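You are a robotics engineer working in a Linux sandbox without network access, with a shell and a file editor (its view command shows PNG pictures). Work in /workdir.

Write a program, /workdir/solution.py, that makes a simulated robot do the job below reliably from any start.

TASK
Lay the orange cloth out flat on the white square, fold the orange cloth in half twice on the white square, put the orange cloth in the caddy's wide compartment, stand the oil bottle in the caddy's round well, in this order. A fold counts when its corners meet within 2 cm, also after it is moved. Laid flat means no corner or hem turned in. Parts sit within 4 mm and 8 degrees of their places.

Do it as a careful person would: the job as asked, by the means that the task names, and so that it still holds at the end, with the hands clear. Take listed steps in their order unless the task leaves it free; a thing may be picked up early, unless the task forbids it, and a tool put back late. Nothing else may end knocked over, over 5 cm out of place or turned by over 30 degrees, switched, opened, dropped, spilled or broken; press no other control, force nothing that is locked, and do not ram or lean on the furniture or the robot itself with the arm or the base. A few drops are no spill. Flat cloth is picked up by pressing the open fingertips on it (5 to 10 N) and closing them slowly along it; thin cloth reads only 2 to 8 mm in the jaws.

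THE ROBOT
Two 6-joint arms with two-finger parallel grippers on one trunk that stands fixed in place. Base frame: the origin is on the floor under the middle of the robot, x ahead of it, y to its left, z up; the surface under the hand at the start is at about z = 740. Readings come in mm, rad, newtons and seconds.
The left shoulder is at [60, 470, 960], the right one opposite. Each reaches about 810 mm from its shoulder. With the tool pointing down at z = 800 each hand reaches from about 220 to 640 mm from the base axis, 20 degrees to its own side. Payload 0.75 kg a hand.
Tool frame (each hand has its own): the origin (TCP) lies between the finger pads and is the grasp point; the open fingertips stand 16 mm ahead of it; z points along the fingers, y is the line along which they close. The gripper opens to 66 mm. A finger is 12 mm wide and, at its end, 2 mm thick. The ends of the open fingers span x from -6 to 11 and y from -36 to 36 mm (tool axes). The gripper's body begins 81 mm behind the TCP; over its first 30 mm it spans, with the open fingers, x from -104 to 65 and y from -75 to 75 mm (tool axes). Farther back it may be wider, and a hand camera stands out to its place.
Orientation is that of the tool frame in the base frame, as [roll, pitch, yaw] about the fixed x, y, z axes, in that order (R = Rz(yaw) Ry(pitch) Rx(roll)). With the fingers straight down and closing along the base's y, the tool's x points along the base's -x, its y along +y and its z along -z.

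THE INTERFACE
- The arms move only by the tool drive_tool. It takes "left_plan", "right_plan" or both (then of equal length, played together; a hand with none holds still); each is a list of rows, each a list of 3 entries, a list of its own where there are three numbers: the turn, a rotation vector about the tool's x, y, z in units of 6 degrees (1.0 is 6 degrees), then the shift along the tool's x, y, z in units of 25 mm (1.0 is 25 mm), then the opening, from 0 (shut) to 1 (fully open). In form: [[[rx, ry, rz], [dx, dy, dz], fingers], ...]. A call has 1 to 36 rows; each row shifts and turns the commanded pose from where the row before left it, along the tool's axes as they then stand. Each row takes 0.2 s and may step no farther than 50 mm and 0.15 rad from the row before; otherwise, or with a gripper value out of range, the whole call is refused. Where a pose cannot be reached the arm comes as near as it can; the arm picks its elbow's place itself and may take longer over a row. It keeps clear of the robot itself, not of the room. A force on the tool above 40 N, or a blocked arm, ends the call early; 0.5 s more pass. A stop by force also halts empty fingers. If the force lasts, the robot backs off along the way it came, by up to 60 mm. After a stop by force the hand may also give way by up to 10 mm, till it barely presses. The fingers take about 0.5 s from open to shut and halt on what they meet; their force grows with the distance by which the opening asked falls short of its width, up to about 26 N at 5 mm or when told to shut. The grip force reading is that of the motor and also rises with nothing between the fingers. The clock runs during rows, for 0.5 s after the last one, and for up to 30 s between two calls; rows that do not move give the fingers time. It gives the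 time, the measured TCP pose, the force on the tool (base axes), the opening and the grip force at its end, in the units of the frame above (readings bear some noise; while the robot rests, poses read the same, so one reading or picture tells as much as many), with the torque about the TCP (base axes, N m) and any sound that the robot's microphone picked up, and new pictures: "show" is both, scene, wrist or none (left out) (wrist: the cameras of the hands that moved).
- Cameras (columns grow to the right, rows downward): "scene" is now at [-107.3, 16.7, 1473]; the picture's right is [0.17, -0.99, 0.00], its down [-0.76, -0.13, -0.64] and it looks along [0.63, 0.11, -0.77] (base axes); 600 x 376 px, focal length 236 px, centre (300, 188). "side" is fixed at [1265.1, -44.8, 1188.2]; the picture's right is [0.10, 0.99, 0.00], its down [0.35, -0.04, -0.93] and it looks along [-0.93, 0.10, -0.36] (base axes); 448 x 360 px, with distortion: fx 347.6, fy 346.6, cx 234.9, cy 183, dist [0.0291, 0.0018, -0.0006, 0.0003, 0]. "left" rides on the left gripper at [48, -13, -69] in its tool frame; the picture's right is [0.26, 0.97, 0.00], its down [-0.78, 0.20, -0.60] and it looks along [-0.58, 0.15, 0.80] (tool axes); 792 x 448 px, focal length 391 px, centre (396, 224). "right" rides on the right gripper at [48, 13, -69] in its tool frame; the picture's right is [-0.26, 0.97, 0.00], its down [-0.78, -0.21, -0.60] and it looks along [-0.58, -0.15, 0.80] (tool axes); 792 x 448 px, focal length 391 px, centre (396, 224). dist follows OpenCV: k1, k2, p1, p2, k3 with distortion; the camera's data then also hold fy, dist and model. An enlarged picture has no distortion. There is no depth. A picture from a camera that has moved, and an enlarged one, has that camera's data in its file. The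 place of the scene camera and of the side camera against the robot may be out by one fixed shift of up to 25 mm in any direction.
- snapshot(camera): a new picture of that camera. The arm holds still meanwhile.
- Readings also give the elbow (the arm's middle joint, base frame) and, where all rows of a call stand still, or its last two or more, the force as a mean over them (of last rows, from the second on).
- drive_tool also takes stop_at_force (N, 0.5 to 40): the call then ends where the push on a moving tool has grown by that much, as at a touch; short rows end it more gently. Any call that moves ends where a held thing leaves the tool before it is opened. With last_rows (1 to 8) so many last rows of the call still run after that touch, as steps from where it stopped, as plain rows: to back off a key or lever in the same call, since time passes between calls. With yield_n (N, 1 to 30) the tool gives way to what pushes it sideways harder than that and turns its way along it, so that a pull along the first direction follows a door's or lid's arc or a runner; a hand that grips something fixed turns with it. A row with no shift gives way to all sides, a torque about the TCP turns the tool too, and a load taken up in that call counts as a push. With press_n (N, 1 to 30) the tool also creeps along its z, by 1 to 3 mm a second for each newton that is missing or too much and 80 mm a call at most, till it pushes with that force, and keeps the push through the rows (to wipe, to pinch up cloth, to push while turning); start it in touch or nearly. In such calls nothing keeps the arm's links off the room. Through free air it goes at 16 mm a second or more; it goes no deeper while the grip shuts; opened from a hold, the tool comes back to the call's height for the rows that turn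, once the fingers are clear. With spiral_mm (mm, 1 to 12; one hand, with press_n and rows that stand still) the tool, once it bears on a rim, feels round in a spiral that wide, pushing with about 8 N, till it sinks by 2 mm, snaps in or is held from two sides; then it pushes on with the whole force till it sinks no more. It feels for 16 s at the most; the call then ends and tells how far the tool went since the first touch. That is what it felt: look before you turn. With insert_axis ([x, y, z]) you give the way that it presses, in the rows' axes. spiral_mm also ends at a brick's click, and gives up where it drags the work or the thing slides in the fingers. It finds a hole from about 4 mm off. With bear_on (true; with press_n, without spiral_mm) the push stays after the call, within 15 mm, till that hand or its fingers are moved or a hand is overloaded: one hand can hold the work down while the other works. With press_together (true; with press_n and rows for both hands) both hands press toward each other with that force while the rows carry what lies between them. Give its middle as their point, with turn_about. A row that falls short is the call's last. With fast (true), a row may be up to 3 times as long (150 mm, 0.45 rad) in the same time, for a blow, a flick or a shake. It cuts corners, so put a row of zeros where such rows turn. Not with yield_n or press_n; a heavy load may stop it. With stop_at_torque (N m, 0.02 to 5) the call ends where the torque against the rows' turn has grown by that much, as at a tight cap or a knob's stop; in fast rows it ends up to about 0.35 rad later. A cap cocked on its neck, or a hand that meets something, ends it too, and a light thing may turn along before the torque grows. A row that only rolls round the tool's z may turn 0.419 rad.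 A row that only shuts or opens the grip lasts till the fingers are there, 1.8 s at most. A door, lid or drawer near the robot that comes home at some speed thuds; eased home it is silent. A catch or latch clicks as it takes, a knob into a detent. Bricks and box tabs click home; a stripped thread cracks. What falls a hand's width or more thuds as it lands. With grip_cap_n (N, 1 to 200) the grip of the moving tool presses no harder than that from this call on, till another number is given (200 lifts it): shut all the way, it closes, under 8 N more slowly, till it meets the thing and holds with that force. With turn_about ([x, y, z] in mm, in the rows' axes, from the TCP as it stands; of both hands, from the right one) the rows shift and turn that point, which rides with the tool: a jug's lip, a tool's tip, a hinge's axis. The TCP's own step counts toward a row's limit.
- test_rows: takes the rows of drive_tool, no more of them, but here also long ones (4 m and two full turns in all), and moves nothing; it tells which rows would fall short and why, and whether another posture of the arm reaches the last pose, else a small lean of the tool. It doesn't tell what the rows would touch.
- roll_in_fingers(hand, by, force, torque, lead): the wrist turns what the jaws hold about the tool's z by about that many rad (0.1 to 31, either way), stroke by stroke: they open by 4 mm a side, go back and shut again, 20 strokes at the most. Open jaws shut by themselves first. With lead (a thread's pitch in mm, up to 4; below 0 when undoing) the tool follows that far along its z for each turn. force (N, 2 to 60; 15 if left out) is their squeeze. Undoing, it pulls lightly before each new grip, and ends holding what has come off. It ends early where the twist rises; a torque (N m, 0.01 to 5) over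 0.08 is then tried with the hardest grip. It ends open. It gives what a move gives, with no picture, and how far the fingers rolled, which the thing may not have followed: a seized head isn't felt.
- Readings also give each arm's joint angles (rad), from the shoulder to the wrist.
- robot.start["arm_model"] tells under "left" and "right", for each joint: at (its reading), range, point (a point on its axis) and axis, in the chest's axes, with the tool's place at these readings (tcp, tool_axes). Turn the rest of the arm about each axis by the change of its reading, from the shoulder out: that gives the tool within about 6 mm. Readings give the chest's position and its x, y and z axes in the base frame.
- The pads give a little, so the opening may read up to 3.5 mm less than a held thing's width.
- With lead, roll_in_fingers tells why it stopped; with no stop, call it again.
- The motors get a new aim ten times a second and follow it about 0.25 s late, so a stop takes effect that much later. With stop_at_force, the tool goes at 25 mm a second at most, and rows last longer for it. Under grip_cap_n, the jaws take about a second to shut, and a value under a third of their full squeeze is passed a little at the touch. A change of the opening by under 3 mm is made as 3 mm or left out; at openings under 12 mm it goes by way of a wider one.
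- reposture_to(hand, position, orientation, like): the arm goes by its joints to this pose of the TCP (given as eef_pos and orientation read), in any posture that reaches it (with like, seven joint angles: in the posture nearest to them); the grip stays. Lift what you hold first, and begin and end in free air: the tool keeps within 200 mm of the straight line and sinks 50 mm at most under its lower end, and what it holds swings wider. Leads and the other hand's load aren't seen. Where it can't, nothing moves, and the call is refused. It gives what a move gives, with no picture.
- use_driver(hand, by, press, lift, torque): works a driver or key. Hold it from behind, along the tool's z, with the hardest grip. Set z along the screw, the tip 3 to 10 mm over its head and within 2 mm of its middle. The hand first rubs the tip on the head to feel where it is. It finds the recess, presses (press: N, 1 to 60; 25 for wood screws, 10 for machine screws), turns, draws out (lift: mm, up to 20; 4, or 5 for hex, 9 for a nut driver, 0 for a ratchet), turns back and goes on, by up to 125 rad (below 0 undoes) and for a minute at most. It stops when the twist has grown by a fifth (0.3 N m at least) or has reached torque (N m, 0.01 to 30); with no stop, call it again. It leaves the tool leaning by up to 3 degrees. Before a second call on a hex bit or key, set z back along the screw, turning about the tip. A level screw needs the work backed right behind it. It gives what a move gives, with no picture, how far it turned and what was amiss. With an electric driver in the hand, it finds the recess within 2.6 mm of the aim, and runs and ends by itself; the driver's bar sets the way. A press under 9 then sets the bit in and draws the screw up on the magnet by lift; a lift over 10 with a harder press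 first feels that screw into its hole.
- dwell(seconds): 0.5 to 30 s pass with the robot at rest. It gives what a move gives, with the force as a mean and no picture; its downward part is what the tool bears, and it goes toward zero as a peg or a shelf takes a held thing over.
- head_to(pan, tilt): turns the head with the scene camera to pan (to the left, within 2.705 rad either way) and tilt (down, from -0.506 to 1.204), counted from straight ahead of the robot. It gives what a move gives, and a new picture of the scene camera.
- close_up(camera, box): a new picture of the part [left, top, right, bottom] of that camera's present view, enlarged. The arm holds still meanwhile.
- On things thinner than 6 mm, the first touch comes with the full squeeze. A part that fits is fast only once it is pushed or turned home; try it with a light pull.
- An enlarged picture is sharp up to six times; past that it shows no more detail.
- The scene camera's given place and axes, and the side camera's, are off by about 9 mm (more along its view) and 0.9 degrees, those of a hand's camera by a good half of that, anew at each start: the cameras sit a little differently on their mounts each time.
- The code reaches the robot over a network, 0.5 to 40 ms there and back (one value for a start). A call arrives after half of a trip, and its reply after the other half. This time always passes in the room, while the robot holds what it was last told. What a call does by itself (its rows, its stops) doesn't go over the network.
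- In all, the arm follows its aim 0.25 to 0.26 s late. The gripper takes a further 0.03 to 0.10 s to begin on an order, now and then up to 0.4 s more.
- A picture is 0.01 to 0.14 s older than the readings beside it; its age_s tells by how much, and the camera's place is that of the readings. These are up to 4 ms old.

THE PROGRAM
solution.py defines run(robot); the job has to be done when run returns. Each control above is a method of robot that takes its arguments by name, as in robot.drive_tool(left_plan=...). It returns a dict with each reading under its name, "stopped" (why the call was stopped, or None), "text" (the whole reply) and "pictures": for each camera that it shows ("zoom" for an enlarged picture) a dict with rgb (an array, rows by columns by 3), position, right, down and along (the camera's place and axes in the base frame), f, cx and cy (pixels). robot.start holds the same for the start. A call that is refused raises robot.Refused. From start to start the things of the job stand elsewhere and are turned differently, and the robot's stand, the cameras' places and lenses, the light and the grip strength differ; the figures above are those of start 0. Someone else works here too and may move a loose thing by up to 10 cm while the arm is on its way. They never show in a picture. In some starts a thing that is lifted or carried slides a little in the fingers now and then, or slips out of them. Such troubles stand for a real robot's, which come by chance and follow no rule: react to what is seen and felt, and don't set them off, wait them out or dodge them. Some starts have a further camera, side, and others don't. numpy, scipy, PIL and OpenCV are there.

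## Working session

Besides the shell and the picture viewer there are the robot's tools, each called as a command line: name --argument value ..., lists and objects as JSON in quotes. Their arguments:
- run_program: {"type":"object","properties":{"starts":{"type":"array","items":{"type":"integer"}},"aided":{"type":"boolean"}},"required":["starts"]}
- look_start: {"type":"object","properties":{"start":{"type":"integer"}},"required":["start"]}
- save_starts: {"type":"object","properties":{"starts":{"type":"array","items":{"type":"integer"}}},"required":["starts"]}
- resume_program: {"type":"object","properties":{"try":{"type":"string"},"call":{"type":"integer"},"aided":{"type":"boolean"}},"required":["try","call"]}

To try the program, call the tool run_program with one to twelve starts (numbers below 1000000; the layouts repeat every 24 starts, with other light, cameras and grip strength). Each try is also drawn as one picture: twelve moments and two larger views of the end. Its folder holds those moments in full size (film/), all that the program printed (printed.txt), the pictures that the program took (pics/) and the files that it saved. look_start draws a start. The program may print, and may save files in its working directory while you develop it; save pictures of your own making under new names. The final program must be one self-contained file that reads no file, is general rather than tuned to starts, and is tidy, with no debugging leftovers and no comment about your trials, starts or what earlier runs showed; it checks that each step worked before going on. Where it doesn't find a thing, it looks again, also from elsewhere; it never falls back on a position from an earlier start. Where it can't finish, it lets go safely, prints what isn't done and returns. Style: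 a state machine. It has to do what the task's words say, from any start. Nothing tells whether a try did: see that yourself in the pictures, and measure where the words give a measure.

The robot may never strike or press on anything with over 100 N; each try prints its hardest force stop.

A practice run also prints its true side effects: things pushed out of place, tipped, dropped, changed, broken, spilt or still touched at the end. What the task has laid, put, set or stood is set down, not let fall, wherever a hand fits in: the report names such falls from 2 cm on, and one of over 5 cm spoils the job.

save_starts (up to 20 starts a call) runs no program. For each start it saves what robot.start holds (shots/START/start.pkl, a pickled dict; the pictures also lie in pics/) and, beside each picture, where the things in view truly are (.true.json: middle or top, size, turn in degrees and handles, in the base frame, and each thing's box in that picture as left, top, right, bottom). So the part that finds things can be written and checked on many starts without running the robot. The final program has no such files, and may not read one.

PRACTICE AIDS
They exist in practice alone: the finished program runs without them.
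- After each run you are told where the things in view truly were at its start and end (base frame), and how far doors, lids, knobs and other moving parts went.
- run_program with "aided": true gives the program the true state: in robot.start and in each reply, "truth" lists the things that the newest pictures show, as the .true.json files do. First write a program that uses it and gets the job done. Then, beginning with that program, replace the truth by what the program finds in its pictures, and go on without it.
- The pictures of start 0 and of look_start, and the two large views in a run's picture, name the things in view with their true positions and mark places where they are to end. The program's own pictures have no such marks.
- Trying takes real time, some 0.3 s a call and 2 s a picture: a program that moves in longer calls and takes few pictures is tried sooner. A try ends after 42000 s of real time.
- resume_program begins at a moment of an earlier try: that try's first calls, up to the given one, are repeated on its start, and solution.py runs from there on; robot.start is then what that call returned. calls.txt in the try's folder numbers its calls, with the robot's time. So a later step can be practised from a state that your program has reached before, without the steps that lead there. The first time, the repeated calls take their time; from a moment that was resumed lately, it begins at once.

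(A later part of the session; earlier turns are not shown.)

```bash
cd /workdir; cat src/job_flat.py
```

```text
    # ------------------------------------------------------------ states that lay the cloth flat

    def survey(self):
        """Looks at the free cloth and picks the next step from how open it lies."""
        self.done = [False] * len(self.STEPS)
        self.park(wide=False)
        cloth = self.see_cloth()
        if cloth is None:
            return self.search_cloth
        sheet = Sheet(cloth)
        slack = 1.0 + 0.1 * np.clip(self.spent["lay"] - 4, 0, 4)
        turned_in = sheet.cuts > TURNED_IN * slack
        curl = {k: sheet.cuts[k] / CURLED[k] for k in NEAR}
        final = self.wear[list(NEAR)].sum() <= self.wear[list(FAR)].sum() or self.spent["lay"] > 2
        if self.lies_spread():
            rounds, before, self.cuts = self.spent["smooth"], self.cuts, sheet.cuts
            self.flaps = [k for k in range(4) if turned_in[k] and (rounds <= 1 or sheet.cuts[k] < before[k] - 3)
                          or rounds == 0 and final and (k in FAR or curl[k] > 1)]
            if self.flaps and self.spend("smooth", 4):
                return self.smooth_corners
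        slack += 0.25 * np.clip(self.wear[list(FAR)].mean() - 1, 0, 1)  # one more lay would bring worn corners near
        if final and not turned_in.any() and max(curl.values()) < slack ** 2 and self.lies_open(1.9):
            if self.lies_open(slack) and self.lies_on_square():
                self.done[0] = True
                return self.fold_once
            if self.spend("tug", 2):
                return self.tug
        if cloth.area > 0.58 * CLOTH ** 2 and self.spent["hem"] < (6 if cloth.area > 0.85 * CLOTH ** 2 else 3):
            return self.take_hem
        return self.take_tip

    def lies_spread(self):
        """Whether nothing but corners is turned in."""
        sheet = Sheet(self.cloth)
        return self.cloth.area > 0.93 * CLOTH ** 2 and sheet.fill > 0.94 and max(sheet.waviness) < 30

    def lies_open(self, slack):
        """Whether the outline is a full rectangle with straight sides."""
        sheet = Sheet(self.cloth)
        return (self.cloth.area > (1.02 - 0.035 * slack) * CLOTH ** 2 and sheet.fill > 1 - 0.015 * slack
                and max(sheet.waviness) < 9 * slack and abs(sheet.sides[0] - sheet.sides[2]) < 12 * slack)

    def lies_on_square(self):
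        return np.abs(self.cloth.points - self.square).max() < SQUARE / 2 + 1 and abs(Sheet(self.cloth).yaw) < 0.13

    def flat_place(self):
        """Where the open cloth is best laid: on the square, as near to the hands' common reach as that allows."""
        return self.square + np.clip([470.0, 0.0] - self.square, [-22, -18], [22, 18])

    def corner_pinches(self, sheet, pair, insets, opening):
        """For the left and the right corner of a pair, as far as insets names them and the hands reach them."""
        pinches = [Pinch(hand, sheet.corners[k] + insets[k] * sheet.inward[k], sheet.inward[k], opening, partner=sheet.corners[other])
                   for hand, k, other in zip(HANDS, pair, pair[::-1]) if k in insets]
        pinches = [pinch for pinch in pinches if self.on_table(pinch)]
        if pinches:
            self.park([hand for hand in HANDS if hand not in (pinch.hand for pinch in pinches)], wide=False)
        return pinches

    def smooth_corners(self):
        """A corner that has been pinched stays folded over until a finger has pressed it flat."""
        sheet = Sheet(self.cloth)
        insets = {k: max(-3.0, min(2 * sheet.gaps[k] - 42, sheet.gaps[k] - 4)) for k in self.flaps}
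        for pair in (NEAR, FAR):
            pinches = self.corner_pinches(sheet, pair, insets, FULL_OPEN)
            if pinches:
                self.handler.smooth(pinches)
        return self.survey

    def slide_to(self, place):
        """Two fingertips near the leading corners slide the open cloth to a place and pull it straight."""
        sheet = Sheet(self.cloth)
        ahead = 1.0 if place[0] > sheet.middle[0] else -1.0
        for behind, inside in ((32.0, 18.0), (45.0, 15.0), (60.0, 13.0), (80.0, 13.0), (110.0, 13.0)):
            strokes = {}
            for hand, index in zip(HANDS, FAR if ahead > 0 else NEAR):
                inset = np.array([ahead * behind, SIDE[hand] * inside])
                goal = place + np.array([ahead * np.mean(sheet.sides[::2]), SIDE[hand] * (sheet.sides[2 - int(ahead)] + 8)]) / 2
                strokes[hand] = (sheet.corners[index] - turned(inset, sheet.yaw), goal - inset)
            if self.handler.drag(strokes):
                return True
        return False

    def tug(self):
        return self.survey if self.slide_to(self.flat_place()) else self.take_hem

    def take_tip(self):
        """The right hand takes the likeliest corner and draws the cloth out by it."""
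        self.park()
        cloth = self.see_cloth()
        if cloth is None:
            return self.search_cloth
        tips = [(corner_odds(self.view, cloth, tip) + self.random.uniform(0.0, 0.3), tip) for tip in cloth.tips]
        tips += [(-9.0, Tip(point, unit(cloth.middle - point))) for point in cloth.points[::20]]
        choices = []
        for odds, tip in tips:
            pinch = Pinch.at_tip("right", tip, opening=30.0 + 8.0 * min(self.spent["miss"], 2))
            if self.on_table(pinch):
                again = any(norm(tip.place - spot) < 50 for spot in self.just_held)
                choices.append((odds - 0.5 * pinch.tilt - 2.0 * pinch.askew - 2.5 * again, pinch))
        self.just_held, self.spent["hem"] = [], 0
        if not choices:
            return self.fetch
        return self.draw_out(max(choices, key=lambda choice: choice[0])[1])

    def draw_out(self, pinch):
        start = np.array([max(335.0, self.square[0] - 225), min(self.square[1] + 240, 175.0)])
        if self.handler.pinch([pinch]) and self.handler.lay_kite(start, start + 540 * heading(-1.36)):
            self.spent["miss"] = self.spent["tail"] = self.spent["apex"] = 0
            return self.take_tail
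        self.spent["miss"] += 1
        self.handler.let_go(["right"])
        return self.take_tip

    def search_cloth(self):
        """Cloth that the scene camera doesn't show on the table is looked for in the caddy, and with the hands' cameras."""
        if not self.spend("search", 4):
            return None
        self.park()
        if self.see_cloth():
            return self.survey
        spots = covered_floor(self.see_caddy(), self.well, self.caddy_yaw) if self.find_caddy() else []
        if spots:
            return self.bring(Pinch("left", np.mean(spots, 0) - [0, 20], [0, 1], 40.0, floor=CADDY_FLOOR + 2), 230.0)
        for hand, offset in (("left", (0, 100)), ("right", (-100, -250)), ("right", (100, -350))):
            self.cloth = orange_outline(self.look_down(hand, self.square + offset, 0.0, TABLE + 300, 0.55), self.square)
            self.park([hand])
            if self.cloth:
                return self.fetch
        return None

    def fetch(self):
        """Cloth with no tip in the right hand's reach is taken anywhere by its edge, with either hand."""
        cloth = self.cloth
        pinches = [Pinch(hand, point, cloth.middle - point, 40.0) for point in cloth.points[::10] for hand in HANDS]
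        pinches = [pinch for pinch in pinches if self.on_table(pinch)]
        if not pinches or not self.spend("fetch", 4):
            return None
        return self.bring(min(pinches, key=lambda pinch: pinch.tilt + pinch.askew + abs(pinch.middle[1]) / 500), 40.0)

    def bring(self, pinch, height):
        """Takes the cloth by this pinch to where both hands reach it."""
        if pinch.stance and self.handler.pinch([pinch]):
            self.arms.move({pinch.hand: [(raised(pinch.middle, TABLE + height),), (raised([400.0, 0.0], TABLE + height),),
                                         (raised([370.0, -120.0 * SIDE[pinch.hand]], TABLE + 20),)]}, speed=160)
            self.handler.let_go([pinch.hand])
        else:
            self.handler.let_go([pinch.hand], floor=pinch.floor)
        return self.take_tip

    def drop_anchor(self):
        self.just_held = [self.arms.pose("right")[0][:2]]
        self.handler.let_go(list(self.handler.held) or ["right"])
        return self.take_tip

    def take_tail(self):
        """The left hand takes the hem near the far end; stretched between the hands, the cloth hangs as a triangle."""
        cloth = self.see_cloth()
        if cloth is None:
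            return self.drop_anchor
        anchor = self.arms.pose("right")[0][:2]
        reaches = np.linalg.norm(cloth.points - anchor, axis=1)
        index = int(np.argmax(reaches))
        tail, choices = cloth.points[index], []
        for way in (1, -1):
            steps = int(np.clip(cloth.edge_from(index, way)[2] - 26, 46, 80) / Outline.STEP)
            before, spot, after = cloth.points[(index + way * steps + np.array([-9, 0, 9])) % len(reaches)]
            pinch = Pinch.along_hem("left", spot, way * (after - before), turned(after - before, np.pi / 2), 9.0, 36.0)
            spread = abs(cross2(unit(spot - tail), unit(anchor - tail)))
            if self.on_table(pinch) and spread > 0.4:
                choices.append((min(spread, 0.75) + steps / 100 - 0.2 * pinch.tilt, pinch))
        if not choices or reaches.max() < 352 - 14 * min(self.spent["short"], 3):
            self.spent["short"] += 1
            return self.drop_anchor
        if not self.handler.pinch([max(choices, key=lambda choice: choice[0])[1]]):
            self.handler.let_go(["left"])
            self.park(["left"])
            return self.take_tail if self.spend("tail", 3) else self.drop_anchor
        span = norm(self.arms.pose("left")[0][:2] - anchor) + 5
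        start = np.array([max(275.0, self.square[0] - 275), min(self.square[1] + 185, 175.0) - span / 2])
        if not self.handler.lay(start, start + [335, 0], 240.0, span):
            self.handler.let_go(HANDS)
            return self.survey
        self.handler.let_go(["left"])
        return self.take_apex

    def take_apex(self):
        """The triangle's apex is a neighbour of the held corner; by these two the cloth hangs open."""
        self.park(["left"], wide=False)
        cloth = self.see_cloth()
        if cloth is None or not self.handler.holds("right"):
            return self.drop_anchor
        anchor = self.arms.pose("right")[0][:2]
        apex = cloth.farthest(cloth.points @ heading(np.pi + 0.25))
        pinch = Pinch.at_tip("left", apex, anchor)
        if not (self.on_table(pinch) and 205 < norm(apex.place - anchor) < 335):
            return self.drop_anchor
        if not self.handler.pinch([pinch]):
            self.handler.let_go(["left"])
            return self.take_apex if self.spend("apex", 3) else self.drop_anchor
        self.wear = self.wear.mean() + np.array([1, 0, 0, 1])
        return self.lay_toward

    def take_hem(self):
        """Both hands take the two soundest neighbouring corners of the roughly spread cloth, to turn it over by them.

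        What was tucked under then lies on top. Corners that have been held stay curled up a little. That does no harm
        at the far hem, which is folded inside, so the last lay is one away from the robot, by the near corners.
        """
        sheet, choices = Sheet(self.cloth), []
        is_spread = self.lies_spread()
        tips = sheet.tips
        if is_spread:
            tips = [Tip(corner + gap * inward, inward) if cut > TURNED_IN else tip
                    for tip, corner, inward, gap, cut in zip(tips, sheet.corners, sheet.inward, sheet.gaps, sheet.cuts)]
        flaws = 6.0 * np.maximum(sheet.skews - 0.06, 0.0) + np.clip(sheet.cuts - TURNED_IN, 0.0, 9.0) / 3
        for pair, liking in ((NEAR, 0.7 * is_spread), (FAR, 0.0), ((2, 3), -0.4), ((0, 1), -0.4)):
            left, right = (tips[k] for k in pair)
            line = left.place - right.place
            pinches = [Pinch.at_tip("left", left, right.place), Pinch.at_tip("right", right, left.place)]
            clean = left.cornerness + right.cornerness
            if (all(map(self.on_table, pinches)) and 205 < norm(line) < 335 and unit(line)[1] > -0.25
                    and (clean > 1.2 or self.cloth.area > 0.75 * CLOTH ** 2)):
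                again = sum(norm(tip.place - spot) < 60 for tip in (left, right) for spot in self.just_held)
                value = liking - flaws[list(pair)].sum() - max(280 - norm(line), 0) / 20 - sum(0.2 * p.tilt + p.askew for p in pinches)
                wear = self.wear[[pair[1], (pair[0] + 2) % 4, (pair[1] + 2) % 4, pair[0]]] + [1, 0, 0, 1]
                value -= 0.3 * np.clip(wear[[0, 3] if pair == FAR else [1, 2]] - 1, 0, 2).sum()
                if not is_spread:
                    value += 0.3 * clean - 0.2 * again + self.random.uniform(0, 0.4)
                choices.append((value, pair, pinches, wear))
        if not choices:
            return self.take_tip
        self.spent["hem"] += 1
        _, pair, pinches, wear = max(choices, key=lambda choice: choice[0])
        if not self.handler.pinch(pinches):
            self.handler.let_go(HANDS)
            return self.survey
        self.wear = wear
        return self.lay_toward if pair == FAR else self.lay_away

    def held_span(self):
        """How far apart the hands have to be to stretch the hem between them."""
        span = norm(self.arms.pose("left")[0] - self.arms.pose("right")[0])
        return span + np.clip(276 - span, 3, 16)

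    def farthest(self, reach, y):
        """How far ahead both hands get with the held cloth's middle at y, each within this reach of its shoulder."""
        aside = SHOULDER["left"][1] + abs(y) - self.held_span() / 2
        return SHOULDER["left"][0] + np.sqrt(reach ** 2 - aside ** 2)

    def lay_toward(self):
        end = max(np.clip(self.square[0] - 155, 287.0, 315.0), self.square[0] - TABLE_FRONT + 35)
        return self.lay_open(min(end + 375, self.farthest(745.0, self.flat_place()[1])), end)

    def lay_away(self):
        nearest = max(STAND_FRONT + 30, self.square[0] - TABLE_FRONT - 20)
        end = min(max(self.flat_place()[0] + CLOTH / 2, nearest + 345), self.farthest(705.0, self.flat_place()[1]))
        self.wear = self.wear[[1, 0, 3, 2]]
        return self.lay_open(max(end - 375, nearest), end)

    def lay_open(self, start, end):
        """Hung by two corners, the cloth falls open; it is laid down so that the free hem trails."""
        y = self.flat_place()[1]
        laid = self.handler.lay(np.array([start, y]), np.array([end, y]), 288.0, self.held_span(), by_corners=True)
        self.just_held = [self.arms.pose(hand)[0][:2] for hand in HANDS]
        if laid:
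            self.handler.slip_off(HANDS)
        else:
            self.handler.let_go(HANDS)
        self.spent["lay"] += 1
        self.spent["tug"] = self.spent["smooth"] = 0
        return self.survey
```

```bash
cd /workdir; cat src/handling.py
```

```text
# ---------------------------------------------------------------- handling cloth

PRESS = 9.0  # newtons
GOOD_HOLD = 1.45  # what the jaws read at least with a pleat in them
SCOOP_LEAN = 0.75
CREEP = 1.4 * UP  # a row that doesn't move at all would wait for the fingers


class Pinch:
    """Where a hand is to pinch: the outer finger's spot, the way from it to the inner finger, and the opening.

    The inner finger stays put while the jaws shut, unless the pinch is centred. Partner is the other hand's place.
    """

    def __init__(self, hand, outer, inward, opening, centred=False, partner=None, floor=TABLE):
        self.hand, self.opening, self.centred, self.floor = hand, opening, centred, floor
        self.middle = outer + unit(inward) * opening / 2
        outward = heading(radial(hand, self.middle))
        utmost = self.middle + outward * (6.0 + max(0.0, outward @ unit(inward)) * opening / 2 * (not centred))
        self.stance = level_attitude(hand, raised(utmost, floor), bearing(inward) + np.pi / 2, partner)
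        if self.middle[0] < STAND_FRONT + 7 + 0.1 * abs(self.middle[1] - SHOULDER[hand][1]):
            self.stance = None
        if self.stance:
            self.yaw, self.tilt = self.stance
            self.axes = attitude(self.yaw, self.tilt)
            self.sign = np.sign(self.axes[:2, 1] @ inward)
            self.line = self.sign * self.axes[:2, 1]
            self.askew = abs(float(cross2(self.line, unit(inward))))

    @classmethod
    def at_tip(cls, hand, tip, partner=None, opening=30.0):
        """A small bite of a tip, along its middle line; a larger one would crease it for good."""
        return cls(hand, tip.place - 2.0 * tip.inward, tip.inward, opening, partner=partner)

    @classmethod
    def along_hem(cls, hand, place, along, inside, inset, opening, centred=False):
        """A pleat across a hem, with both fingers on the cloth even where the jaws can't be set parallel to it."""
        across = turned(unit(along), np.pi / 2)
        across *= np.sign(across @ inside)
        pinch = cls(hand, place - opening / 2 * unit(along) + inset * across, along, opening, centred)
        if pinch.stance:
            pinch.middle = pinch.middle + across * max(0.0, pinch.askew * opening / 2 - 2.0)
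        return pinch

    def touch(self):
        """The tool's tip when the fingers touch down."""
        pad = np.clip(2.5 + 20 * self.tilt, -4.0, 9.0)
        return raised(self.middle - pad * self.axes[:2, 0], touch_height(self.axes, self.floor))

    def face_about(self):
        """The same pinch with the hand turned by half a turn."""
        self.yaw, self.tilt, self.sign = wrapped(self.yaw + np.pi), -self.tilt, -self.sign
        self.axes = attitude(self.yaw, self.tilt)

    def rolled(self, angle):
        """The axes with the outer finger raised by this angle."""
        return spin(angle * raised(turned(self.line, np.pi / 2), 0.0)) @ self.axes

    def widen(self, more):
        self.opening += more
        if not self.centred:
            self.middle = self.middle + self.line * (more / 2 + 3.0)


def leant(axes, toward, angle):
    """The axes with the fingers swung toward a level direction."""
    return spin(angle * np.cross(-UP, raised(unit(toward[:2]), 0.0))) @ axes


def leaning(hand, tip, yaw, toward, angle):
    """Axes that lean by up to this angle: less where the arm's reach would bring the gripper down to the table."""
    for part in np.linspace(1, 0, 11):
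        axes = leant(attitude(yaw), toward, part * angle)
        if -within_reach(hand, tip, axes)[2, 2] > np.cos(0.87):
            break
    return axes


def touch_height(axes, floor=TABLE):
    return floor + 0.5 + 9.0 * norm(axes[:2, 2])


class Handler:
    """The hands' moves with the cloth."""

    def __init__(self, arms):
        self.arms = arms
        self.held = {}

    def holds(self, *hands):
        return all(hand in self.held and 0.95 < self.arms.width(hand) < 14 for hand in hands)

    def hover(self, spots):
        """Steers the tips till they stand right above their spots. Gives the aims that this took."""
        aims = dict(spots)
        for _ in range(3):
            self.arms.move({hand: [(aim + 7 * UP,)] for hand, aim in aims.items()}, speed=60)
            off = {hand: raised(self.arms.pose(hand)[0] - spot, 0.0) for hand, spot in spots.items()}
            if max(map(norm, off.values())) < 0.9:
                break
            aims = {hand: aims[hand] - 0.8 * np.clip(off[hand], -6, 6) for hand in spots}
        return aims

    def press_on(self, spots):
        """From just above, sets each tip on its spot and presses. Gives the poses that keep up the push."""
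        arms = self.arms
        arms.play({hand: [(spot + height * UP, arms.aim(hand)[1], arms.opening[hand], push)
                          for height, push in ((4.0, 0.0), (0.5, 0.0), (0.0, PRESS))] for hand, spot in spots.items()})
        return {hand: (raised(spot, arms.pose(hand)[0][2] - 0.5), arms.aim(hand)[1]) for hand, spot in spots.items()}

    def shut_on(self, pinches):
        spots = {p.hand: p.touch() for p in pinches}
        poses, tracks = self.press_on(self.hover(spots) if pinches[0].centred else spots), {}
        for p in pinches:
            tip, axes = poses[p.hand]
            slide = 0.0 if p.centred else p.sign / 2
            tracks[p.hand] = [(tip + slide * (p.opening - width) * axes[:, 1] + CREEP * (0.5 - row % 2), axes, width, PRESS)
                              for row, width in enumerate((*np.linspace(p.opening, 13.0, 6)[1:], 0.0, 0.0), 1)]
            self.held[p.hand] = p
        self.arms.play(tracks)

    def pinch(self, pinches):
        """Presses the open fingertips on the cloth and shuts them. True if every hand then holds some.

        A small bite is tried by a short lift, and one that fails is taken again, wider.
        """
        arms = self.arms
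        if not arms.move({p.hand: [(p.touch() + 80 * UP, p.axes, p.opening),
                                   (p.touch() + 40 * UP,), (p.touch() + 12 * UP,)] for p in pinches}):
            return False
        self.shut_on(pinches)
        missed = [p for p in pinches if arms.width(p.hand) < GOOD_HOLD]
        doubtful = [p for p in pinches if p not in missed and not p.centred]
        if doubtful:
            arms.move({p.hand: [(arms.pose(p.hand)[0] + 35 * UP,)] for p in doubtful})
            missed += [p for p in doubtful if not self.holds(p.hand)]
        if missed:
            for p in missed:
                p.widen(10.0)
            arms.move({p.hand: [(arms.aim(p.hand)[0] + UP, None, 20.0), (arms.aim(p.hand)[0] + 2 * UP, None, p.opening),
                                (p.touch() + 24 * UP,), (p.touch() + 16 * UP,)] for p in missed})
            self.shut_on(missed)
        return self.holds(*(p.hand for p in pinches))

    def let_go(self, hands, sweep=(0.0, 0.0), floor=TABLE):
        """Opens the jaws close above the floor and lifts them; a sweep lays over the flap that stood in them."""
        arms, paths = self.arms, {}
        high = [hand for hand in hands if self.holds(hand) and arms.aim(hand)[0][2] > floor + 25]
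        for nearer in (0.0, 0.2, 0.2) if high else ():
            places = {hand: arms.aim(hand)[0] + nearer * (SHOULDER[hand] - arms.aim(hand)[0]) for hand in high}
            if arms.move({hand: [(raised(place, floor + 18),)] for hand, place in places.items()}, speed=120):
                break
        for hand in hands:
            tip = arms.aim(hand)[0]
            away = tip + raised(sweep, 0.0)
            paths[hand] = [(tip + CREEP, None, 16.0), (tip, None, 16.0 if any(sweep) else 36.0),
                           (tip + CREEP,), (away,), (away + 45 * UP,)]
            self.held.pop(hand, None)
        arms.move(paths, speed=110)

    def drag(self, strokes):
        """Presses the fingertips on the cloth and slides it: (from, to) for each hand. False if out of reach."""
        stances = {hand: level_attitude(hand, raised(max(ends, key=lambda p: norm(p - SHOULDER[hand][:2])), TABLE),
                                        radial(hand, ends[1]), strokes[OTHER[hand]][1]) for hand, ends in strokes.items()}
        if not all(stances.values()):
            return False
        arms = self.arms
        axes = {hand: attitude(*stance) for hand, stance in stances.items()}
        spots = {hand: raised(strokes[hand][0], touch_height(axes[hand])) for hand in strokes}
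        if not arms.move({hand: [(spot + 70 * UP, axes[hand], 16.0), (spot + 12 * UP,)] for hand, spot in spots.items()}):
            return False
        poses = self.press_on(spots)
        lags = {hand: np.zeros(2) for hand in strokes}
        longest = max(norm(end - start) for start, end in strokes.values())
        for share in (min(1.0, 14.0 / longest), min(1.0, 30.0 / longest), 1.0):
            places = {hand: start + share * (end - start) for hand, (start, end) in strokes.items()}
            if not arms.move({hand: [(raised(places[hand] - lags[hand], poses[hand][0][2]),)] for hand in strokes}, 70, PRESS):
                break
            lags = {hand: np.clip(arms.miss(hand)[:2], -12, 12) for hand in strokes}
        arms.move({hand: [(arms.aim(hand)[0] + 45 * UP,)] for hand in strokes}, speed=110)
        return True

    def stroke(self, pinches, steps):
        """The inner finger pins the cloth while the outer one goes through (opening, height above the cloth) steps."""
        arms = self.arms

        def pose(p, pin, width, lift):
            return pin + raised(-p.line * width / 2, lift / 2), p.rolled(lift / width), width

        pins = {p.hand: p.touch() + raised(p.line * p.opening / 2, 0.0) for p in pinches}
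        starts = {p.hand: pose(p, pins[p.hand], *steps[0]) for p in pinches}
        if not arms.move({hand: [(tip + 70 * UP, axes, width), (tip + 35 * UP,), (tip + 12 * UP,)]
                          for hand, (tip, axes, width) in starts.items()}):
            return
        pressed = self.press_on({hand: start[0] for hand, start in starts.items()})
        arms.play({p.hand: [(*pose(p, pins[p.hand] + pressed[p.hand][0] - starts[p.hand][0], *step), PRESS)
                            for step in steps[1:]] for p in pinches})
        arms.move({p.hand: [(arms.aim(p.hand)[0] + 50 * UP,)] for p in pinches}, speed=130)

    def smooth(self, pinches):
        """A pinch backward: the outer finger skims over the corner and unfolds what lies on top of it."""
        self.stroke(pinches, list(zip(np.linspace(13.0, FULL_OPEN, 9), np.linspace(2.6, 0.8, 9))))

    def slip_off(self, hands):
        """Opens the leaning jaws and draws them back off the cloth."""
        paths = {}
        for hand in hands:
            tip, axes = self.arms.aim(hand)
            paths[hand] = [(tip + CREEP, None, 16.0), (tip, None, 26.0), (tip - 25 * axes[:, 2], None, 30.0),
                           (tip - 40 * axes[:, 2] + 25 * UP,)]
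            self.held.pop(hand, None)
        self.arms.move(paths, speed=110)

    @staticmethod
    def trail(length, travel, slack, last=6.0):
        """(distance, height) of a hand that lays hanging cloth down: level at first, so that its end trails."""
        laid = min(25 + slack, 0.3 * length)
        return [(0.0, length + slack), (travel - length + laid - 10, length - laid), (travel - 25, last + 12), (travel, last)]

    def lay_kite(self, start, end):
        """Hangs the cloth from the right hand and draws it out on the table. True if the hand still holds it."""
        arms = self.arms
        tip, upright = arms.aim("right")[0], attitude(bearing(end - start) + np.pi / 2)
        arms.move({"right": [(raised(tip[:2] + 25 * self.held["right"].line, TABLE + 90),)]})
        if self.holds("right"):
            arms.move({"right": [(raised((tip[:2] + start) / 2, TABLE + 380), upright), (raised(start, TABLE + 445), upright)]})
            self.put_down({"right": [(raised(start + gone * unit(end - start), TABLE + height), upright)
                                     for gone, height in self.trail(392.0, norm(end - start), 32.0, 14.0)]})
        return self.holds("right")

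    def put_down(self, paths, speed=200.0):
        """Moves hands that hold the cloth low; a wrist that went the long way round would wring it."""
        self.arms.move(paths, speed=speed, go_round=False)

    def lay(self, start, end, length, span, ease=16.0, slack=20.0, by_corners=False):
        """Both hands lift the cloth till it hangs by this length, stretch it across the way and lay it from start to end.

        Jaws that hold corners turn with them, which keeps the hem between them from rolling over, and end leaning.
        True if both hands still hold the cloth.
        """
        arms = self.arms
        tips = {hand: arms.pose(hand)[0][:2] for hand in HANDS}
        middle, line = (tips["left"] + tips["right"]) / 2, tips["left"] - tips["right"]
        turn = wrapped(np.pi / 2 - bearing(line))
        yaws = {hand: radial(hand, tips[hand]) + wrapped(bearing(arms.aim(hand)[1][:2, 1]) - np.pi / 2 - radial(hand, tips[hand]))
                for hand in HANDS}
        way = np.sign(end[0] - start[0])
        twists = {hand: by_corners * (0.7 * way * SIDE[hand] - wrapped(yaws[hand] - bearing(line), np.pi)) for hand in HANDS}

        def waypoint(hand, place, height, share, width, twisted=0.0):
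            half = SIDE[hand] * width / 2 * heading(bearing(line) + share * turn)
            tip = raised(place + half, TABLE + height)
            yaw = yaws[hand] + share * turn + twisted * twists[hand]
            yaw = np.clip(yaw, radial(hand, tip) - 2.6, radial(hand, tip) + 2.6)
            return tip, attitude(yaw, lean_from(place - half, tip, yaw))

        arms.move({hand: [(raised(tips[hand] - SIDE[hand] * ease / 2 * unit(line), TABLE + 45),)] for hand in HANDS})
        if not self.holds(*HANDS):
            return False
        lift, down = {}, {}
        for hand in HANDS:
            lift[hand] = [waypoint(hand, middle + share * (start - middle), np.interp(share, [0.0, 0.8], [90.0, length + 35]),
                                   share, norm(line) - ease, share / 2) for share in np.linspace(0, 1, 6)]
            lift[hand].append(waypoint(hand, start, length + 35, 1.0, span, 0.5))
            down[hand] = [waypoint(hand, start + gone * unit(end - start), height, 1.0, span, twisted)
                          for (gone, height), twisted in zip(self.trail(length, norm(end - start), slack), (0.5, 0.7, 1.0, 1.0))]
            tip, axes = down[hand][-1]
            yaw = bearing(axes[:2, 1]) - np.pi / 2
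            if by_corners:
                inward = heading(-SIDE[hand] * (2.0 if way > 0 else 0.6))
                ends = [tip + raised([-way * back, 0], up) for (tip, _), back, up in zip(down[hand][-2:], (35, 14), (55, 26))]
                down[hand][-2:] = [(tip, leaning(hand, tip, yaw, inward, lean)) for tip, lean in zip(ends, (0.6, 0.8))]
                continue
            stance = extension(hand, tip, axes) > WRIST_REACH and level_attitude(hand, raised(tip, TABLE), yaw)
            if stance:
                axes = attitude(*stance) @ spin(np.pi * UP * (abs(wrapped(stance[0] - yaw)) > np.pi / 2))
            down[hand][-2:] = [(tip + 9 * norm(axes[:2, 2]) * UP, axes) for tip, _ in down[hand][-2:]]
        arms.move(lift)
        self.put_down(down)
        return self.holds(*HANDS)

    def fan(self, target):
        """The left hand carries its end of a strip's spine over to the other end, and lets go there.

        It first peels the strip back along the diagonal, then circles the spine's middle, so the flap is never slack.
        Held high, the flap doesn't drag the lower half along. At last the fingers lean toward the flap, so that its
        two layers lie as they will once they are free.
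        """
        arms = self.arms
        start = arms.pose("left")[0][:2]
        along = unit(target - start)
        across = turned(along, np.pi / 2)
        pivot = (start + target) / 2 - 17 * across
        yaw = wrapped(bearing(arms.aim("left")[1][:2, 1]) - np.pi / 2)

        def mirrored(angle, height, share=1.0, lean=0.0):
            normal = turned(along, angle)
            place = start + 2 * share * normal * ((pivot - start) @ normal)
            tip = raised(place - (share == 1) * unit(place - pivot) * max(height - 35, 0) ** 1.5 / 14, TABLE + height)
            return tip, leaning("left", tip, yaw - share * (np.pi - 2 * angle), turned(across, 2 * angle), lean)

        peel = [mirrored(np.pi / 4, height, share) for share, height in ((0.15, 35.0), (0.5, 75.0), (1.0, 55.0))]
        circle = [mirrored(angle, np.interp(angle, [0.0, 0.05, 0.55, np.pi / 4], [15.0, 65.0, 65.0, 55.0]),
                           lean=np.interp(angle, [np.pi / 8, np.pi / 4], [0.7, 0.0]))
                  for angle in (*np.linspace(np.pi / 4, 0, 9)[1:-1], 0.05, 0.0)]
        arms.move({"left": peel + circle}, speed=110)
        self.slip_off(["left"])

    def scoop(self, place, inward, depth, rise):
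        """The left hand leans till its lower finger slides under a fold, and shuts on the fold.

        That finger lifts the fold by rise, and on to the other one; an upper finger that came down would drag the top
        layer back. The smaller the rise, the surer is the hold.
        """
        arms, opening = self.arms, min(36.0 + 1.25 * rise, 46.0)
        axes = leant(attitude(bearing(inward) + np.pi / 2), inward, SCOOP_LEAN)
        axes = within_reach("left", raised(place, TABLE + 12), axes)
        to_middle = axes[:, 1] * np.sign(axes[2, 1]) * opening / 2

        def tip(gone, height):
            return raised(place + gone * inward, TABLE + 1.6 + height) + to_middle

        if not arms.move({"left": [(tip(-30, 110), axes, opening), (tip(-30, 70),), (tip(-22, 25),), (tip(-18, 10),)]}):
            return
        level = (self.press_on({"left": tip(-16, 0)})["left"][0] - tip(-16, 0))[2] + 1.0
        arms.move({"left": [(tip(-16, level + 0.5),), (tip(depth, level),)]}, speed=45)
        gone, level = depth + 0.4 * rise, level + rise
        arms.move({"left": [(tip(gone, level),)]}, speed=45)
        travels = (opening - 5) * np.array([0.16, 0.32, 0.48, 0.64, 0.8, 1.0, 1.0])
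        arms.play({"left": [(tip(gone + 0.34 * travel, level + 0.3 * travel) + CREEP * (row % 2), axes,
                             (opening - travel) * (row < 6), 0.0) for row, travel in enumerate(travels, 1)]})
        self.held["left"] = None
```

```bash
cd /workdir; cat src/cloth.py; cat src/r45.py; cat seq.sh; ls runs 2>/dev/null | tail -5; ls
```

```text
# ---------------------------------------------------------------- the cloth's outline

def fitted_line(points):
    direction, point = cv2.fitLine(points.astype(np.float32), cv2.DIST_HUBER, 2, 0.01, 0.01).reshape(2, 2).astype(float)
    return point, direction


def crossing(first, second, least=0.5):
    """Where two lines (point, direction) cross, or None if they are nearly parallel."""
    (p, a), (q, b) = first, second
    return p + a * cross2(q - p, b) / cross2(a, b) if abs(cross2(a, b)) > least else None


class Outline:
    """The cloth's silhouette on the table, counter-clockwise in steps of 2 mm, with its tips."""

    STEP = 2.0

    def __init__(self, points):
        if np.sum(cross2(points, np.roll(points, -1, 0))) < 0:
            points = points[::-1]
        closed = np.vstack([points, points[:1]])
        run = np.concatenate([[0], np.cumsum(np.linalg.norm(np.diff(closed, axis=0), axis=1))])
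        marks = np.arange(0, run[-1], self.STEP)
        self.points = np.column_stack([np.interp(marks, run, closed[:, k]) for k in (0, 1)])
        self.contour = self.points.astype(np.float32)
        moments = cv2.moments(self.contour)
        self.area = moments["m00"]
        self.middle = np.array([moments["m10"], moments["m01"]]) / max(self.area, 1.0)
        self.tips = self.find_tips()

    def depth(self, point):
        """How far inside the outline a point lies."""
        return cv2.pointPolygonTest(self.contour, (float(point[0]), float(point[1])), True)

    def edge_from(self, index, way):
        """A point on the edge that leaves this place, the edge's direction and how far it runs straight."""
        ahead = self.points[(index + way * np.arange(min(170, len(self.points) // 2))) % len(self.points)]
        run = 10
        while run < len(ahead) - 1:
            chord = unit(ahead[run + 1] - ahead[2])
            if np.abs(cross2(ahead[2:run + 1] - ahead[2], chord)).max() > 2.5 + 0.02 * run:
                break
            run += 1
        part = ahead[3:int(np.clip(0.7 * run, 10, 25))]
        direction = np.linalg.svd(part - part.mean(0))[2][0]
        return part.mean(0), direction * np.sign(direction @ (part[-1] - part[0])), run * self.STEP

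    def find_tips(self):
        if len(self.points) < 60:
            return []
        before, after = self.points - np.roll(self.points, 8, 0), np.roll(self.points, -8, 0) - self.points
        bend = np.arctan2(cross2(before, after), np.sum(before * after, 1))
        bend = ndimage.gaussian_filter1d(bend, 1.0, mode="wrap")
        tips = []
        for index in np.flatnonzero((bend == ndimage.maximum_filter1d(bend, 13, mode="wrap")) & (bend > 0.4)):
            (p, a, run_a), (q, b, run_b) = self.edge_from(index, 1), self.edge_from(index, -1)
            angle = np.arctan2(cross2(a, b), a @ b) % (2 * np.pi)
            place = self.points[index]
            if 0.3 < angle < 2.6:
                meeting = p + a * cross2(q - p, b) / cross2(a, b)
                place = place + (meeting - place) * min(1.0, 4.0 / (norm(meeting - place) + 1e-9))
                tips.append(Tip(place, turned(a, angle / 2), angle, (run_a, run_b), norm(meeting - self.points[index])))
        return tips

    def corner_near(self, place):
        """Where the edges beside a corner would meet if nothing were turned in."""
        index = int(np.argmin(np.linalg.norm(self.points - place, axis=1)))
        corner = crossing(*(fitted_line(self.points[(index + way * np.arange(15, 45)) % len(self.points)]) for way in (1, -1)))
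        return corner if corner is not None and norm(corner - place) < 25 else place

    def hem_end(self, corner, other):
        """A corner by the nearest bit of the hem that runs across to the other one: what stands up looks farther away."""
        along = unit(other - corner)
        ahead = turned(along, -np.sign(along[1]) * np.pi / 2)
        run, beside = (self.points - corner) @ along, (self.points - corner) @ ahead
        close = (run > 5) & (run < 25) & (np.abs(beside) < 25)
        return corner + ahead * np.percentile(beside[close], 12) if close.any() else corner

    def cut_at(self, corner, inward):
        """How deep a corner is cut off: by the gap to where it should be, and by how blunt it is."""
        near = self.points[np.linalg.norm(self.points - corner, axis=1) < 90] - corner
        if len(near) < 5:
            return 90.0, 90.0
        along, across = near @ inward, cross2(inward, near)
        return along.min(), np.ptp(across[along < along.min() + 7]) / 2 - 6

    def farthest(self, scores):
        """The tip at the point with the highest score, or a blunt stand-in for one."""
        place = self.points[np.argmax(scores)]
        near = [tip for tip in self.tips if norm(tip.place - place) < 14]
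        return max(near, key=lambda tip: tip.cornerness) if near else Tip(place, unit(self.middle - place))


class Sheet:
    """An outline taken as four-sided. Corners run near right, far right, far left, near left."""

    def __init__(self, outline):
        points = outline.points
        box = cv2.boxPoints(cv2.minAreaRect(outline.contour))
        yaw = wrapped(bearing(box[1] - box[0]), np.pi / 2)
        scores = [points @ heading(yaw + (k - 1.5) * np.pi / 2) for k in range(4)]
        self.tips = [outline.farthest(score) for score in scores]
        ends = [int(np.argmax(score)) for score in scores]
        lines, self.waviness = [], []
        for first, last in zip(ends, ends[1:] + ends[:1]):
            side = np.roll(points, -first, 0)[:max((last - first) % len(points), 6)]
            side = side[len(side) // 6:-(len(side) // 6)]
            lines.append(fitted_line(side))
            self.waviness.append(float(np.abs(cross2(side - lines[-1][0], lines[-1][1])).max()))
        frame = [crossing(line, before) for line, before in zip(lines, lines[-1:] + lines[:-1])]
        frame = np.array([points[end] if corner is None else corner for corner, end in zip(frame, ends)])
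        self.fill = outline.area / max(cv2.contourArea(frame.astype(np.float32)), 1.0)
        self.corners = np.array([outline.corner_near(corner) for corner in frame])
        edges = np.roll(self.corners, -1, 0) - self.corners
        self.sides = np.linalg.norm(edges, axis=1)
        self.inward = [unit(unit(ahead) - unit(behind)) for ahead, behind in zip(edges, np.roll(edges, 1, 0))]
        self.skews = np.abs(np.sum(edges * np.roll(edges, 1, 0), 1)) / (self.sides * np.roll(self.sides, 1) + 1e-9)
        self.gaps, bluntness = np.array([outline.cut_at(*pair) for pair in zip(self.corners, self.inward)]).T
        self.cuts = np.maximum(bluntness, self.gaps - 3.5)
        self.middle = self.corners.mean(0)
        self.yaw = bearing(edges[0] - edges[2] + turned(edges[1] - edges[3], -np.pi / 2))


class Tip:
    """A convex bend of the outline."""

    def __init__(self, place, inward, angle=2.4, runs=(0, 0), bluntness=10.0):
        self.place, self.inward, self.angle = place, inward, angle
        # Where a fold crosses a hem the outline is obtuse, so a sharper tip is likely one of the cloth's corners.
        self.cornerness = float(np.interp(np.degrees(angle), [20, 45, 80, 96, 110], [0.5, 0.75, 1.0, 1.0, 0.05])
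                                * np.interp(min(runs), [20, 45], [0.6, 1.0])
                                * np.interp(bluntness * np.sin(angle / 2), [3, 10], [1.0, 0.5]))


def corner_odds(view, outline, tip):
    """The log odds that a tip of crumpled cloth is a corner: it is sharp, sticks out and lies too flat to cast a shadow.

    Tips on the far side are often just the crests of folds.
    """
    light = np.log(view.rgb[..., 0] + 6)
    beside = np.array([tip.place + run * turned(tip.inward, way * tip.angle / 2) + 3.5 * turned(tip.inward, way * (tip.angle + np.pi) / 2)
                       for run in range(2, 26, 2) for way in (1, -1)])
    close, clear = (sample(light, view.project(raised(points, TABLE)))
                    for points in (beside, beside + 1.2 * (beside - tip.place - 10 * tip.inward)))
    shadow = np.clip(np.median(clear) - np.percentile(close, 20), 0.0, 0.6)
    prominence = norm(tip.place - outline.middle) / np.linalg.norm(outline.points - outline.middle, axis=1).max()
    return (1.75 * prominence + tip.inward @ [1.6, -1.0] - 5.7 * max(tip.angle - 1.66, 0.0)
            + 0.57 * outline.depth(tip.place) - 3.2 * shadow)


def orange_outline(view, square, z=TABLE + 1.5, left_limit=SQUARE / 2 + 28):
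    """The largest orange patch on the table to the right of the caddy, or None."""
    rgb = cv2.GaussianBlur(view.rgb, (0, 0), 0.7)
    pixels = np.stack(np.indices(rgb.shape[:2])[::-1], -1)
    offset = view.on_plane(pixels, z) - square
    table = (offset[..., 0] > -TABLE_FRONT - 12) & (offset[..., 0] < 380) & (offset[..., 1] > -TABLE_RIGHT - 5) & (offset[..., 1] < left_limit)
    logs = np.log(rgb + 6)
    red, yellow, light = logs[..., 0] - logs[..., 1], logs[..., 0] - logs[..., 2], logs[..., 0]
    from_square = np.abs(offset).max(-1) - SQUARE / 2
    bare = table & (from_square > 10) & view.clear_of_stand(pixels)
    if bare.sum() < 500:
        return None
    bare &= np.abs(yellow - np.percentile(yellow[bare], 35)) < 0.12
    red, yellow, light = (value - np.median(value[bare]) for value in (red, yellow, light))
    orange = np.maximum(red / 0.075, yellow / 0.26)
    core = table & (orange > 1.3) & (light > -0.3)
    if core.sum() < 100:
        return None
    shadow = np.interp(-light, [0.15, 0.5, 1.0], [0.0, 1.8, 4.0])
    level = np.median(orange[core])
    mask = table & (orange > np.where(from_square < -2, 0.12 * level - 0.3 + 0.5 * shadow, min(1.0, 0.38 * level) + shadow))
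    mask = cv2.morphologyEx(mask.astype(np.uint8), cv2.MORPH_CLOSE, np.ones((3, 3)))
    labels, count = ndimage.label(cv2.morphologyEx(mask, cv2.MORPH_OPEN, np.ones((2, 2)), anchor=(0, 0)))
    if not count:
        return None
    patch = labels == 1 + np.argmax(np.bincount(labels[core], minlength=count + 1)[1:])
    patch = (ndimage.binary_dilation(patch, iterations=2) & (mask > 0)).astype(np.uint8)
    patch = cv2.morphologyEx(patch, cv2.MORPH_CLOSE, cv2.getStructuringElement(cv2.MORPH_ELLIPSE, (13, 13)))
    contour = max(cv2.findContours(patch, cv2.RETR_EXTERNAL, cv2.CHAIN_APPROX_NONE)[0], key=len)
    points = view.on_plane(ndimage.gaussian_filter1d(contour[:, 0].astype(float), 1.0, axis=0, mode="wrap"), z)
    if len(points) < 60:
        return None
    outline = Outline(points)
    return outline if outline.area > 0.08 * CLOTH ** 2 else None


def corner_spread(view, corner, yaw):
    """How far apart the corners of a folded cloth look from its open side, where each hem shows as a dark line.

    The outermost corners come from the silhouette, the top one from the end of the innermost line.
    """
    step = 0.25
    grid = np.stack(np.meshgrid(np.arange(-30, 45, step), np.arange(-30, 60, step), indexing="ij"), -1)
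    pixels = view.project(raised(corner + turned(grid * [-1, 1], yaw), TABLE + 4))
    rgb = np.stack([sample(channel, pixels) for channel in cv2.split(cv2.GaussianBlur(view.rgb, (0, 0), 1.2))], -1)
    warm = warmth(rgb)
    white, orange = np.median(warm[:40, 40:]), np.median(warm[200:, 240:])
    cloth = ndimage.binary_opening(warm > white + 0.4 * (orange - white), iterations=2) & view.inside(pixels)
    labels, count = ndimage.label(ndimage.binary_closing(np.pad(cloth, 8, "edge"), iterations=6)[8:-8, 8:-8])
    if orange < white + 0.1 or not count:
        return None
    cloth = labels == 1 + np.argmax(np.bincount(labels.ravel())[1:])
    points = [grid[cloth][np.argmin(grid[cloth] @ heading(angle))] for angle in (0.3, np.pi / 2 - 0.3)]
    light = ndimage.gaussian_filter(np.log(rgb.sum(-1) + 30), (2.0, 1.0))
    labels, _ = ndimage.label((ndimage.correlate1d(light, [-1, 0, 0, 0, 1], 1) > 0.17) & cloth)
    lines = [grid[box][labels[box] == index] for index, box in enumerate(ndimage.find_objects(labels), 1)]
    lines = [line for line in lines if np.ptp(line[:, 0]) > 7 and line[0, 0] < points[0][0] + 25]
    if lines:
        points.append(max((line[line[:, 0] < line[0, 0] + 3].max(0) - [3, 0] for line in lines), key=lambda end: end[1]))
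    return max(norm(a - b) for a in points for b in points)
class Exp5(Exp):
    def peek(self, hand, tag, place, back, h, yaw=0.0):
        A = self.arms; tip = raised(place - [0, back], TABLE + h); now = A.aim(hand)[0]
        A.move({hand: [(raised(tip, TABLE + 190), attitude(np.pi / 2), FULL_OPEN)] * int(norm(now - tip) > 120) + [(tip, attitude(np.pi / 2))]}); A.rest([hand], show='wrist')
        v = self.eyes.close_up(hand, self.eyes.wrist(hand), raised(rectangle(place + [-7, 14], (90, 100)), TABLE + 8)); self.keep(tag, v, None, self.t); return v
    def look_beside(self, place):
        self.peek('right', 'corner_w1', place, -4, 60)
        v = self.peek('right', 'corner_w0', place, 55, 25); print('   SEEN', corner_spread(v, place, Sheet(self.cloth).yaw)); self.park(['right']); return v
    def check_quarter(self):
        s = Dev.check_quarter(self)
        return self.take_spine if s == self.check_corners and self.spent['spine'] else s
    def check_stowed(self):
        s = super().check_stowed()
        if self.done[2] and self.t:
            K = self.stowed_corner()
            self.peek('left', 'caddy_w1', K, -2, 68); self.peek('left', 'caddy_w2', K, 22, 62)
            self.spent['stowed'] += 1
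            return self.take_out if self.spent['stowed'] == 1 and self.arms.last['time_s'] < 300 else None
        return s
def run(robot):
    J = begin(robot, Exp5); A = J.arms; state = J.survey if getattr(robot, "flat", False) else J.take_tip
    while state and (A.last['time_s'] < 470 or J.done[0]):
        state = step(J, state)
    print('END', state, A.last['time_s'], J.done)
#!/bin/sh
cd /workdir; for k in $(ls runs | grep ^$1 | sed "s/$1_start//" | sort -n); do echo -n "$k: "; grep '^##\|SEEN\|SPREAD\|^END\|STOP.*limit' runs/$1_start$k/log.txt | awk '/^##/{printf "%s@%d ", $2, $3} /SPREAD/{$1="";$2=""; gsub(/ /,""); printf "%s ", $0} /SEEN/{printf "SEEN%d ", $2} /STOP/{printf "FORCE "} /^END/{printf "END"}' | sed 's/take_//g; s/find_square@[0-9]* //; s/survey@[0-9]* //g; s/_corners//g; s/fold_twice@[0-9]* half\[[0-9,]*\]//g; s/pat_corner@[0-9]* pat_corner\[[0-9,]*\]//g; s/lay_toward@[0-9]*/TOW/g; s/lay_away@[0-9]*/AWAY/g; s/tail@[0-9]*/t/g; s/check_//g'; echo; tail -n 2 runs/$1_start$k/printed.txt | cut -c1-200; done
065_start67
065_start68
065_start69
065_start70
065_start71
__pycache__
an1.py
an10.py
an11.py
an12.py
an13.py
an14.py
an15.py
an16.py
an17.py
an2.py
an28.py
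an29.py
an3.py
an30.py
an31.py
an32.py
an33.py
an34.py
an35.py
an36.py
an37.py
an38.py
an39.py
an4.py
an40.py
an41.py
an42.py
an43.py
an44.py
an45.py
an46.py
an47.py
an48.py
an49.py
an5.py
an50.py
an51.py
an52.py
an53.py
an54.py
an55.py
an56.py
an57.py
an58.py
an59.py
an6.py
an60.py
an61.py
an62.py
an63.py
an64.py
an65.py
an66.py
an67.py
an68.py
an69.py
an7.py
an70.py
an71.py
an72.py
an73.py
an74.py
an75.py
an76.py
an77.py
an78.py
an79.py
an8.py
an80.py
an81.py
an82.py
an83.py
an84.py
an85.py
an86.py
an87.py
an88.py
an89.py
an9.py
an90.py
an91.py
an92.py
an93.py
an94.py
build.sh
cm.py
ed.py
fanreg.pkl
fans.pkl
final.sh
flats.pkl
fm.sh
fv.sh
lib.py
mk.sh
mont.py
ms.sh
old
pics
pv.sh
pz.py
quarters.pkl
runs
seq.sh
shots
sl.sh
solution.py
src
start0
sur
t1.py
t2.py
tips.pkl
v.sh
vz.py
xv.sh
zq.py
zs.sh
zz.py
```

```bash
cd /workdir; cat an93.py; echo ------; cat an71.py; echo -----; cat lib.py; echo ----; cat src/exp_common.py; ls runs/065_start66 | head -60
```

```text
from lib import *
ims=[]
for f in sorted(glob.glob('runs/06[234]_start*/v*_caddy_w0.pkl')):
    v,d=load(f); C=np.array(d['truth']['own_corners'])+np.r_[d['dS'],0]
    M=d['well']-WELL_TO_COMPARTMENT*heading(d['caddy_yaw']); c=M+[62,-55]
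    im=rect(v,c,(80,100),752,2.0).astype(float); lg=np.log(im+6)
    red=lg[...,2]-lg[...,1]; yel=lg[...,2]-lg[...,0]
    a=np.ascontiguousarray(np.clip(im*200/np.percentile(im,90),0,255).astype(np.uint8))
    for p in C:
        g=v.on_plane(v.project(p),752); cv2.circle(a,(int((c[1]+50-g[1])*2),int((c[0]+40-g[0])*2)),2,(255,0,0),-1)
    cv2.putText(a,f[5:8]+'/'+f[14:16]+' %d'%max(norm(a-b) for a in C for b in C),(2,14),0,.5,(255,0,0),1)
    n=lambda x:cv2.applyColorMap(np.clip(x/np.median(x[90:150,10:70])*200,0,255).astype(np.uint8),cv2.COLORMAP_TURBO)
    ims.append(np.hstack([a,n(red)]))
sheet(ims,5); print(len(ims))
------
# an71.py VIEW RUNS: corner_spread against the truth
from lib import *
exec(open('src/stack.py').read())
rows=[]; K=int(sys.argv[1])
for r in sys.argv[2:]:
  for D in sorted(glob.glob(f'runs/{r}_start*/')):
    for f in sorted(glob.glob(D+f'v*corner_w{K}.pkl')):
        n=int(f[len(D)+1:].split('_')[0]); v,d=load(f); C=np.array(d['truth']['own_corners'])
        q=max(g for g in glob.glob(D+'v*check_quarter.pkl') if g<f); sh=Sheet(orange_outline(load(q)[0],d['square'])); im=[None]
        def show(rgb,e,pts,step):
            i=np.ascontiguousarray(np.clip(rgb*200/np.percentile(rgb,90),0,255).astype(np.uint8)[...,::-1]); i[e]=i[e]*.5+[0,127,0]
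            for p in pts: cv2.circle(i,(int((p[1]+30)/step),int((p[0]+30)/step)),5,(255,0,0),-1)
            im[0]=cv2.resize(i[60:,40:][:,::-1],None,fx=.8,fy=.8,interpolation=cv2.INTER_AREA)
        e=corner_spread(v,sh.corners[1],sh.yaw,show); s=max(norm(a-b) for a in C for b in C)
        if im[0] is None: print(f,'none'); continue
        cv2.putText(im[0],'%s/%d true %d seen %d'%(D[14:-1],n,s,e),(2,14),0,.5,(255,0,0),1); rows.append((s,e,im[0]))
rows.sort(key=lambda r:-r[0]); print(' '.join('%d:%d'%r[:2] for r in rows)); sheet([r[2] for r in rows][:42],7)
-----
import pickle,glob,sys
exec(open('/workdir/src/base.py').read()+open('/workdir/src/vision.py').read()+open('/workdir/src/cloth.py').read()+open('/workdir/src/things.py').read())
np.set_printoptions(precision=1,suppress=True,linewidth=200)
def load(f):
    d=pickle.load(open(f,'rb')); return View(d),d
def rect(v,c,size,z,k=2.0):
    g=np.stack(np.meshgrid(np.arange(size[0]/2,-size[0]/2,-1/k),np.arange(size[1]/2,-size[1]/2,-1/k),indexing='ij'),-1)+c
    p=v.project(raised(g,z)).astype(np.float32)
    return cv2.remap(v.rgb,p[...,0],p[...,1],cv2.INTER_LINEAR).astype(np.uint8)[...,::-1].copy()
def sheet(ims,c,out='/workdir/pics/m.png'):
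    h=max(i.shape[0] for i in ims); w=max(i.shape[1] for i in ims)
    W=np.zeros((h*((len(ims)+c-1)//c),w*c,3),np.uint8)
    for k,i in enumerate(ims): W[k//c*h:k//c*h+i.shape[0],k%c*w:k%c*w+i.shape[1]]=i
    cv2.imwrite(out,W)
def tru(d,name):
    return next((t for t in d['truth'] or [] if name in t['name']),None)
----

import time, pickle, builtins
_LOG = open('log.txt', 'w')
def print(*a):
    builtins.print(*a, file=_LOG, flush=True)
T0 = time.time()
np.set_printoptions(precision=1, suppress=True, linewidth=200)
def log(A, tag):
    s = f"{tag:10s} t={A.last['time_s']:.1f} real={time.time()-T0:.0f}"
    for h in HANDS:
        s += f" | {h[0]} aim{A.aim[h][0]} got{A.read(h)[0]} F{A.force(h)} w{A.width(h)}"
    print(s)
def truth(r, name='orange cloth'):
    for t in r.get('truth') or []:
        if t['name'] == name: return t
def proj(c, P):
    d = np.asarray(P, float) - c['position']
    return np.stack([c['cx'] + c['f'] * (d @ c['right']) / (d @ c['along']), c['cy'] + c['f'] * (d @ c['down']) / (d @ c['along'])], -1)
def zoom(robot, name, cam, P, r):
    uv = proj(cam, P); k = cam['f'] * r / ((np.asarray(P) - cam['position']) @ cam['along'])
    H, W = cam['rgb'].shape[:2]
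    rep = robot.close_up(camera=name, box=[int(max(0, uv[0] - k)), int(max(0, uv[1] - k)), int(min(W, uv[0] + k)), int(min(H, uv[1] + k))])
    t = truth(rep)
    if t: print('   cloth', t.get('own_corners'), t.get('lies_open'), t.get('top_z'), {k: v for k, v in t.items() if k not in ('own_corners','lies_open','top_z','name','corners')})
    return rep
a01_survey.jpg
a02_take_tip.jpg
a03_hang.jpg
a04_take_tail.jpg
a05_take_tip.jpg
a06_hang.jpg
a07_take_tail.jpg
a08_hang.jpg
a09_take_apex.jpg
a10_hang.jpg
a11_survey.jpg
a12_survey.jpg
a13_survey.jpg
a14_survey.jpg
a15_hang.jpg
a16_survey.jpg
a17_survey.jpg
a18_survey.jpg
a19_survey.jpg
a20_hang.jpg
a21_survey.jpg
a22_survey.jpg
a23_survey.jpg
a24_hang.jpg
a25_survey.jpg
a26_survey.jpg
a27_survey.jpg
a28_hang.jpg
a29_survey.jpg
a30_survey.jpg
a31_survey.jpg
a32_hang.jpg
a33_survey.jpg
a34_survey.jpg
a35_survey.jpg
a36_hang.jpg
a37_survey.jpg
a38_survey.jpg
a39_survey.jpg
a40_hang.jpg
a41_check_half.jpg
a42_pat_corner.jpg
a43_check_quarter.jpg
a44_corner_w1.jpg
a45_corner_w0.jpg
a46_caddy_take_spine.jpg
a47_hang.jpg
a48_check_stowed.jpg
a49_caddy_check_stowed.jpg
a50_stowed.jpg
a51_caddy_w1.jpg
a52_caddy_w2.jpg
calls.txt
film
film.png
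log.txt
pics
printed.txt
solution.py
v01_survey.pkl
```

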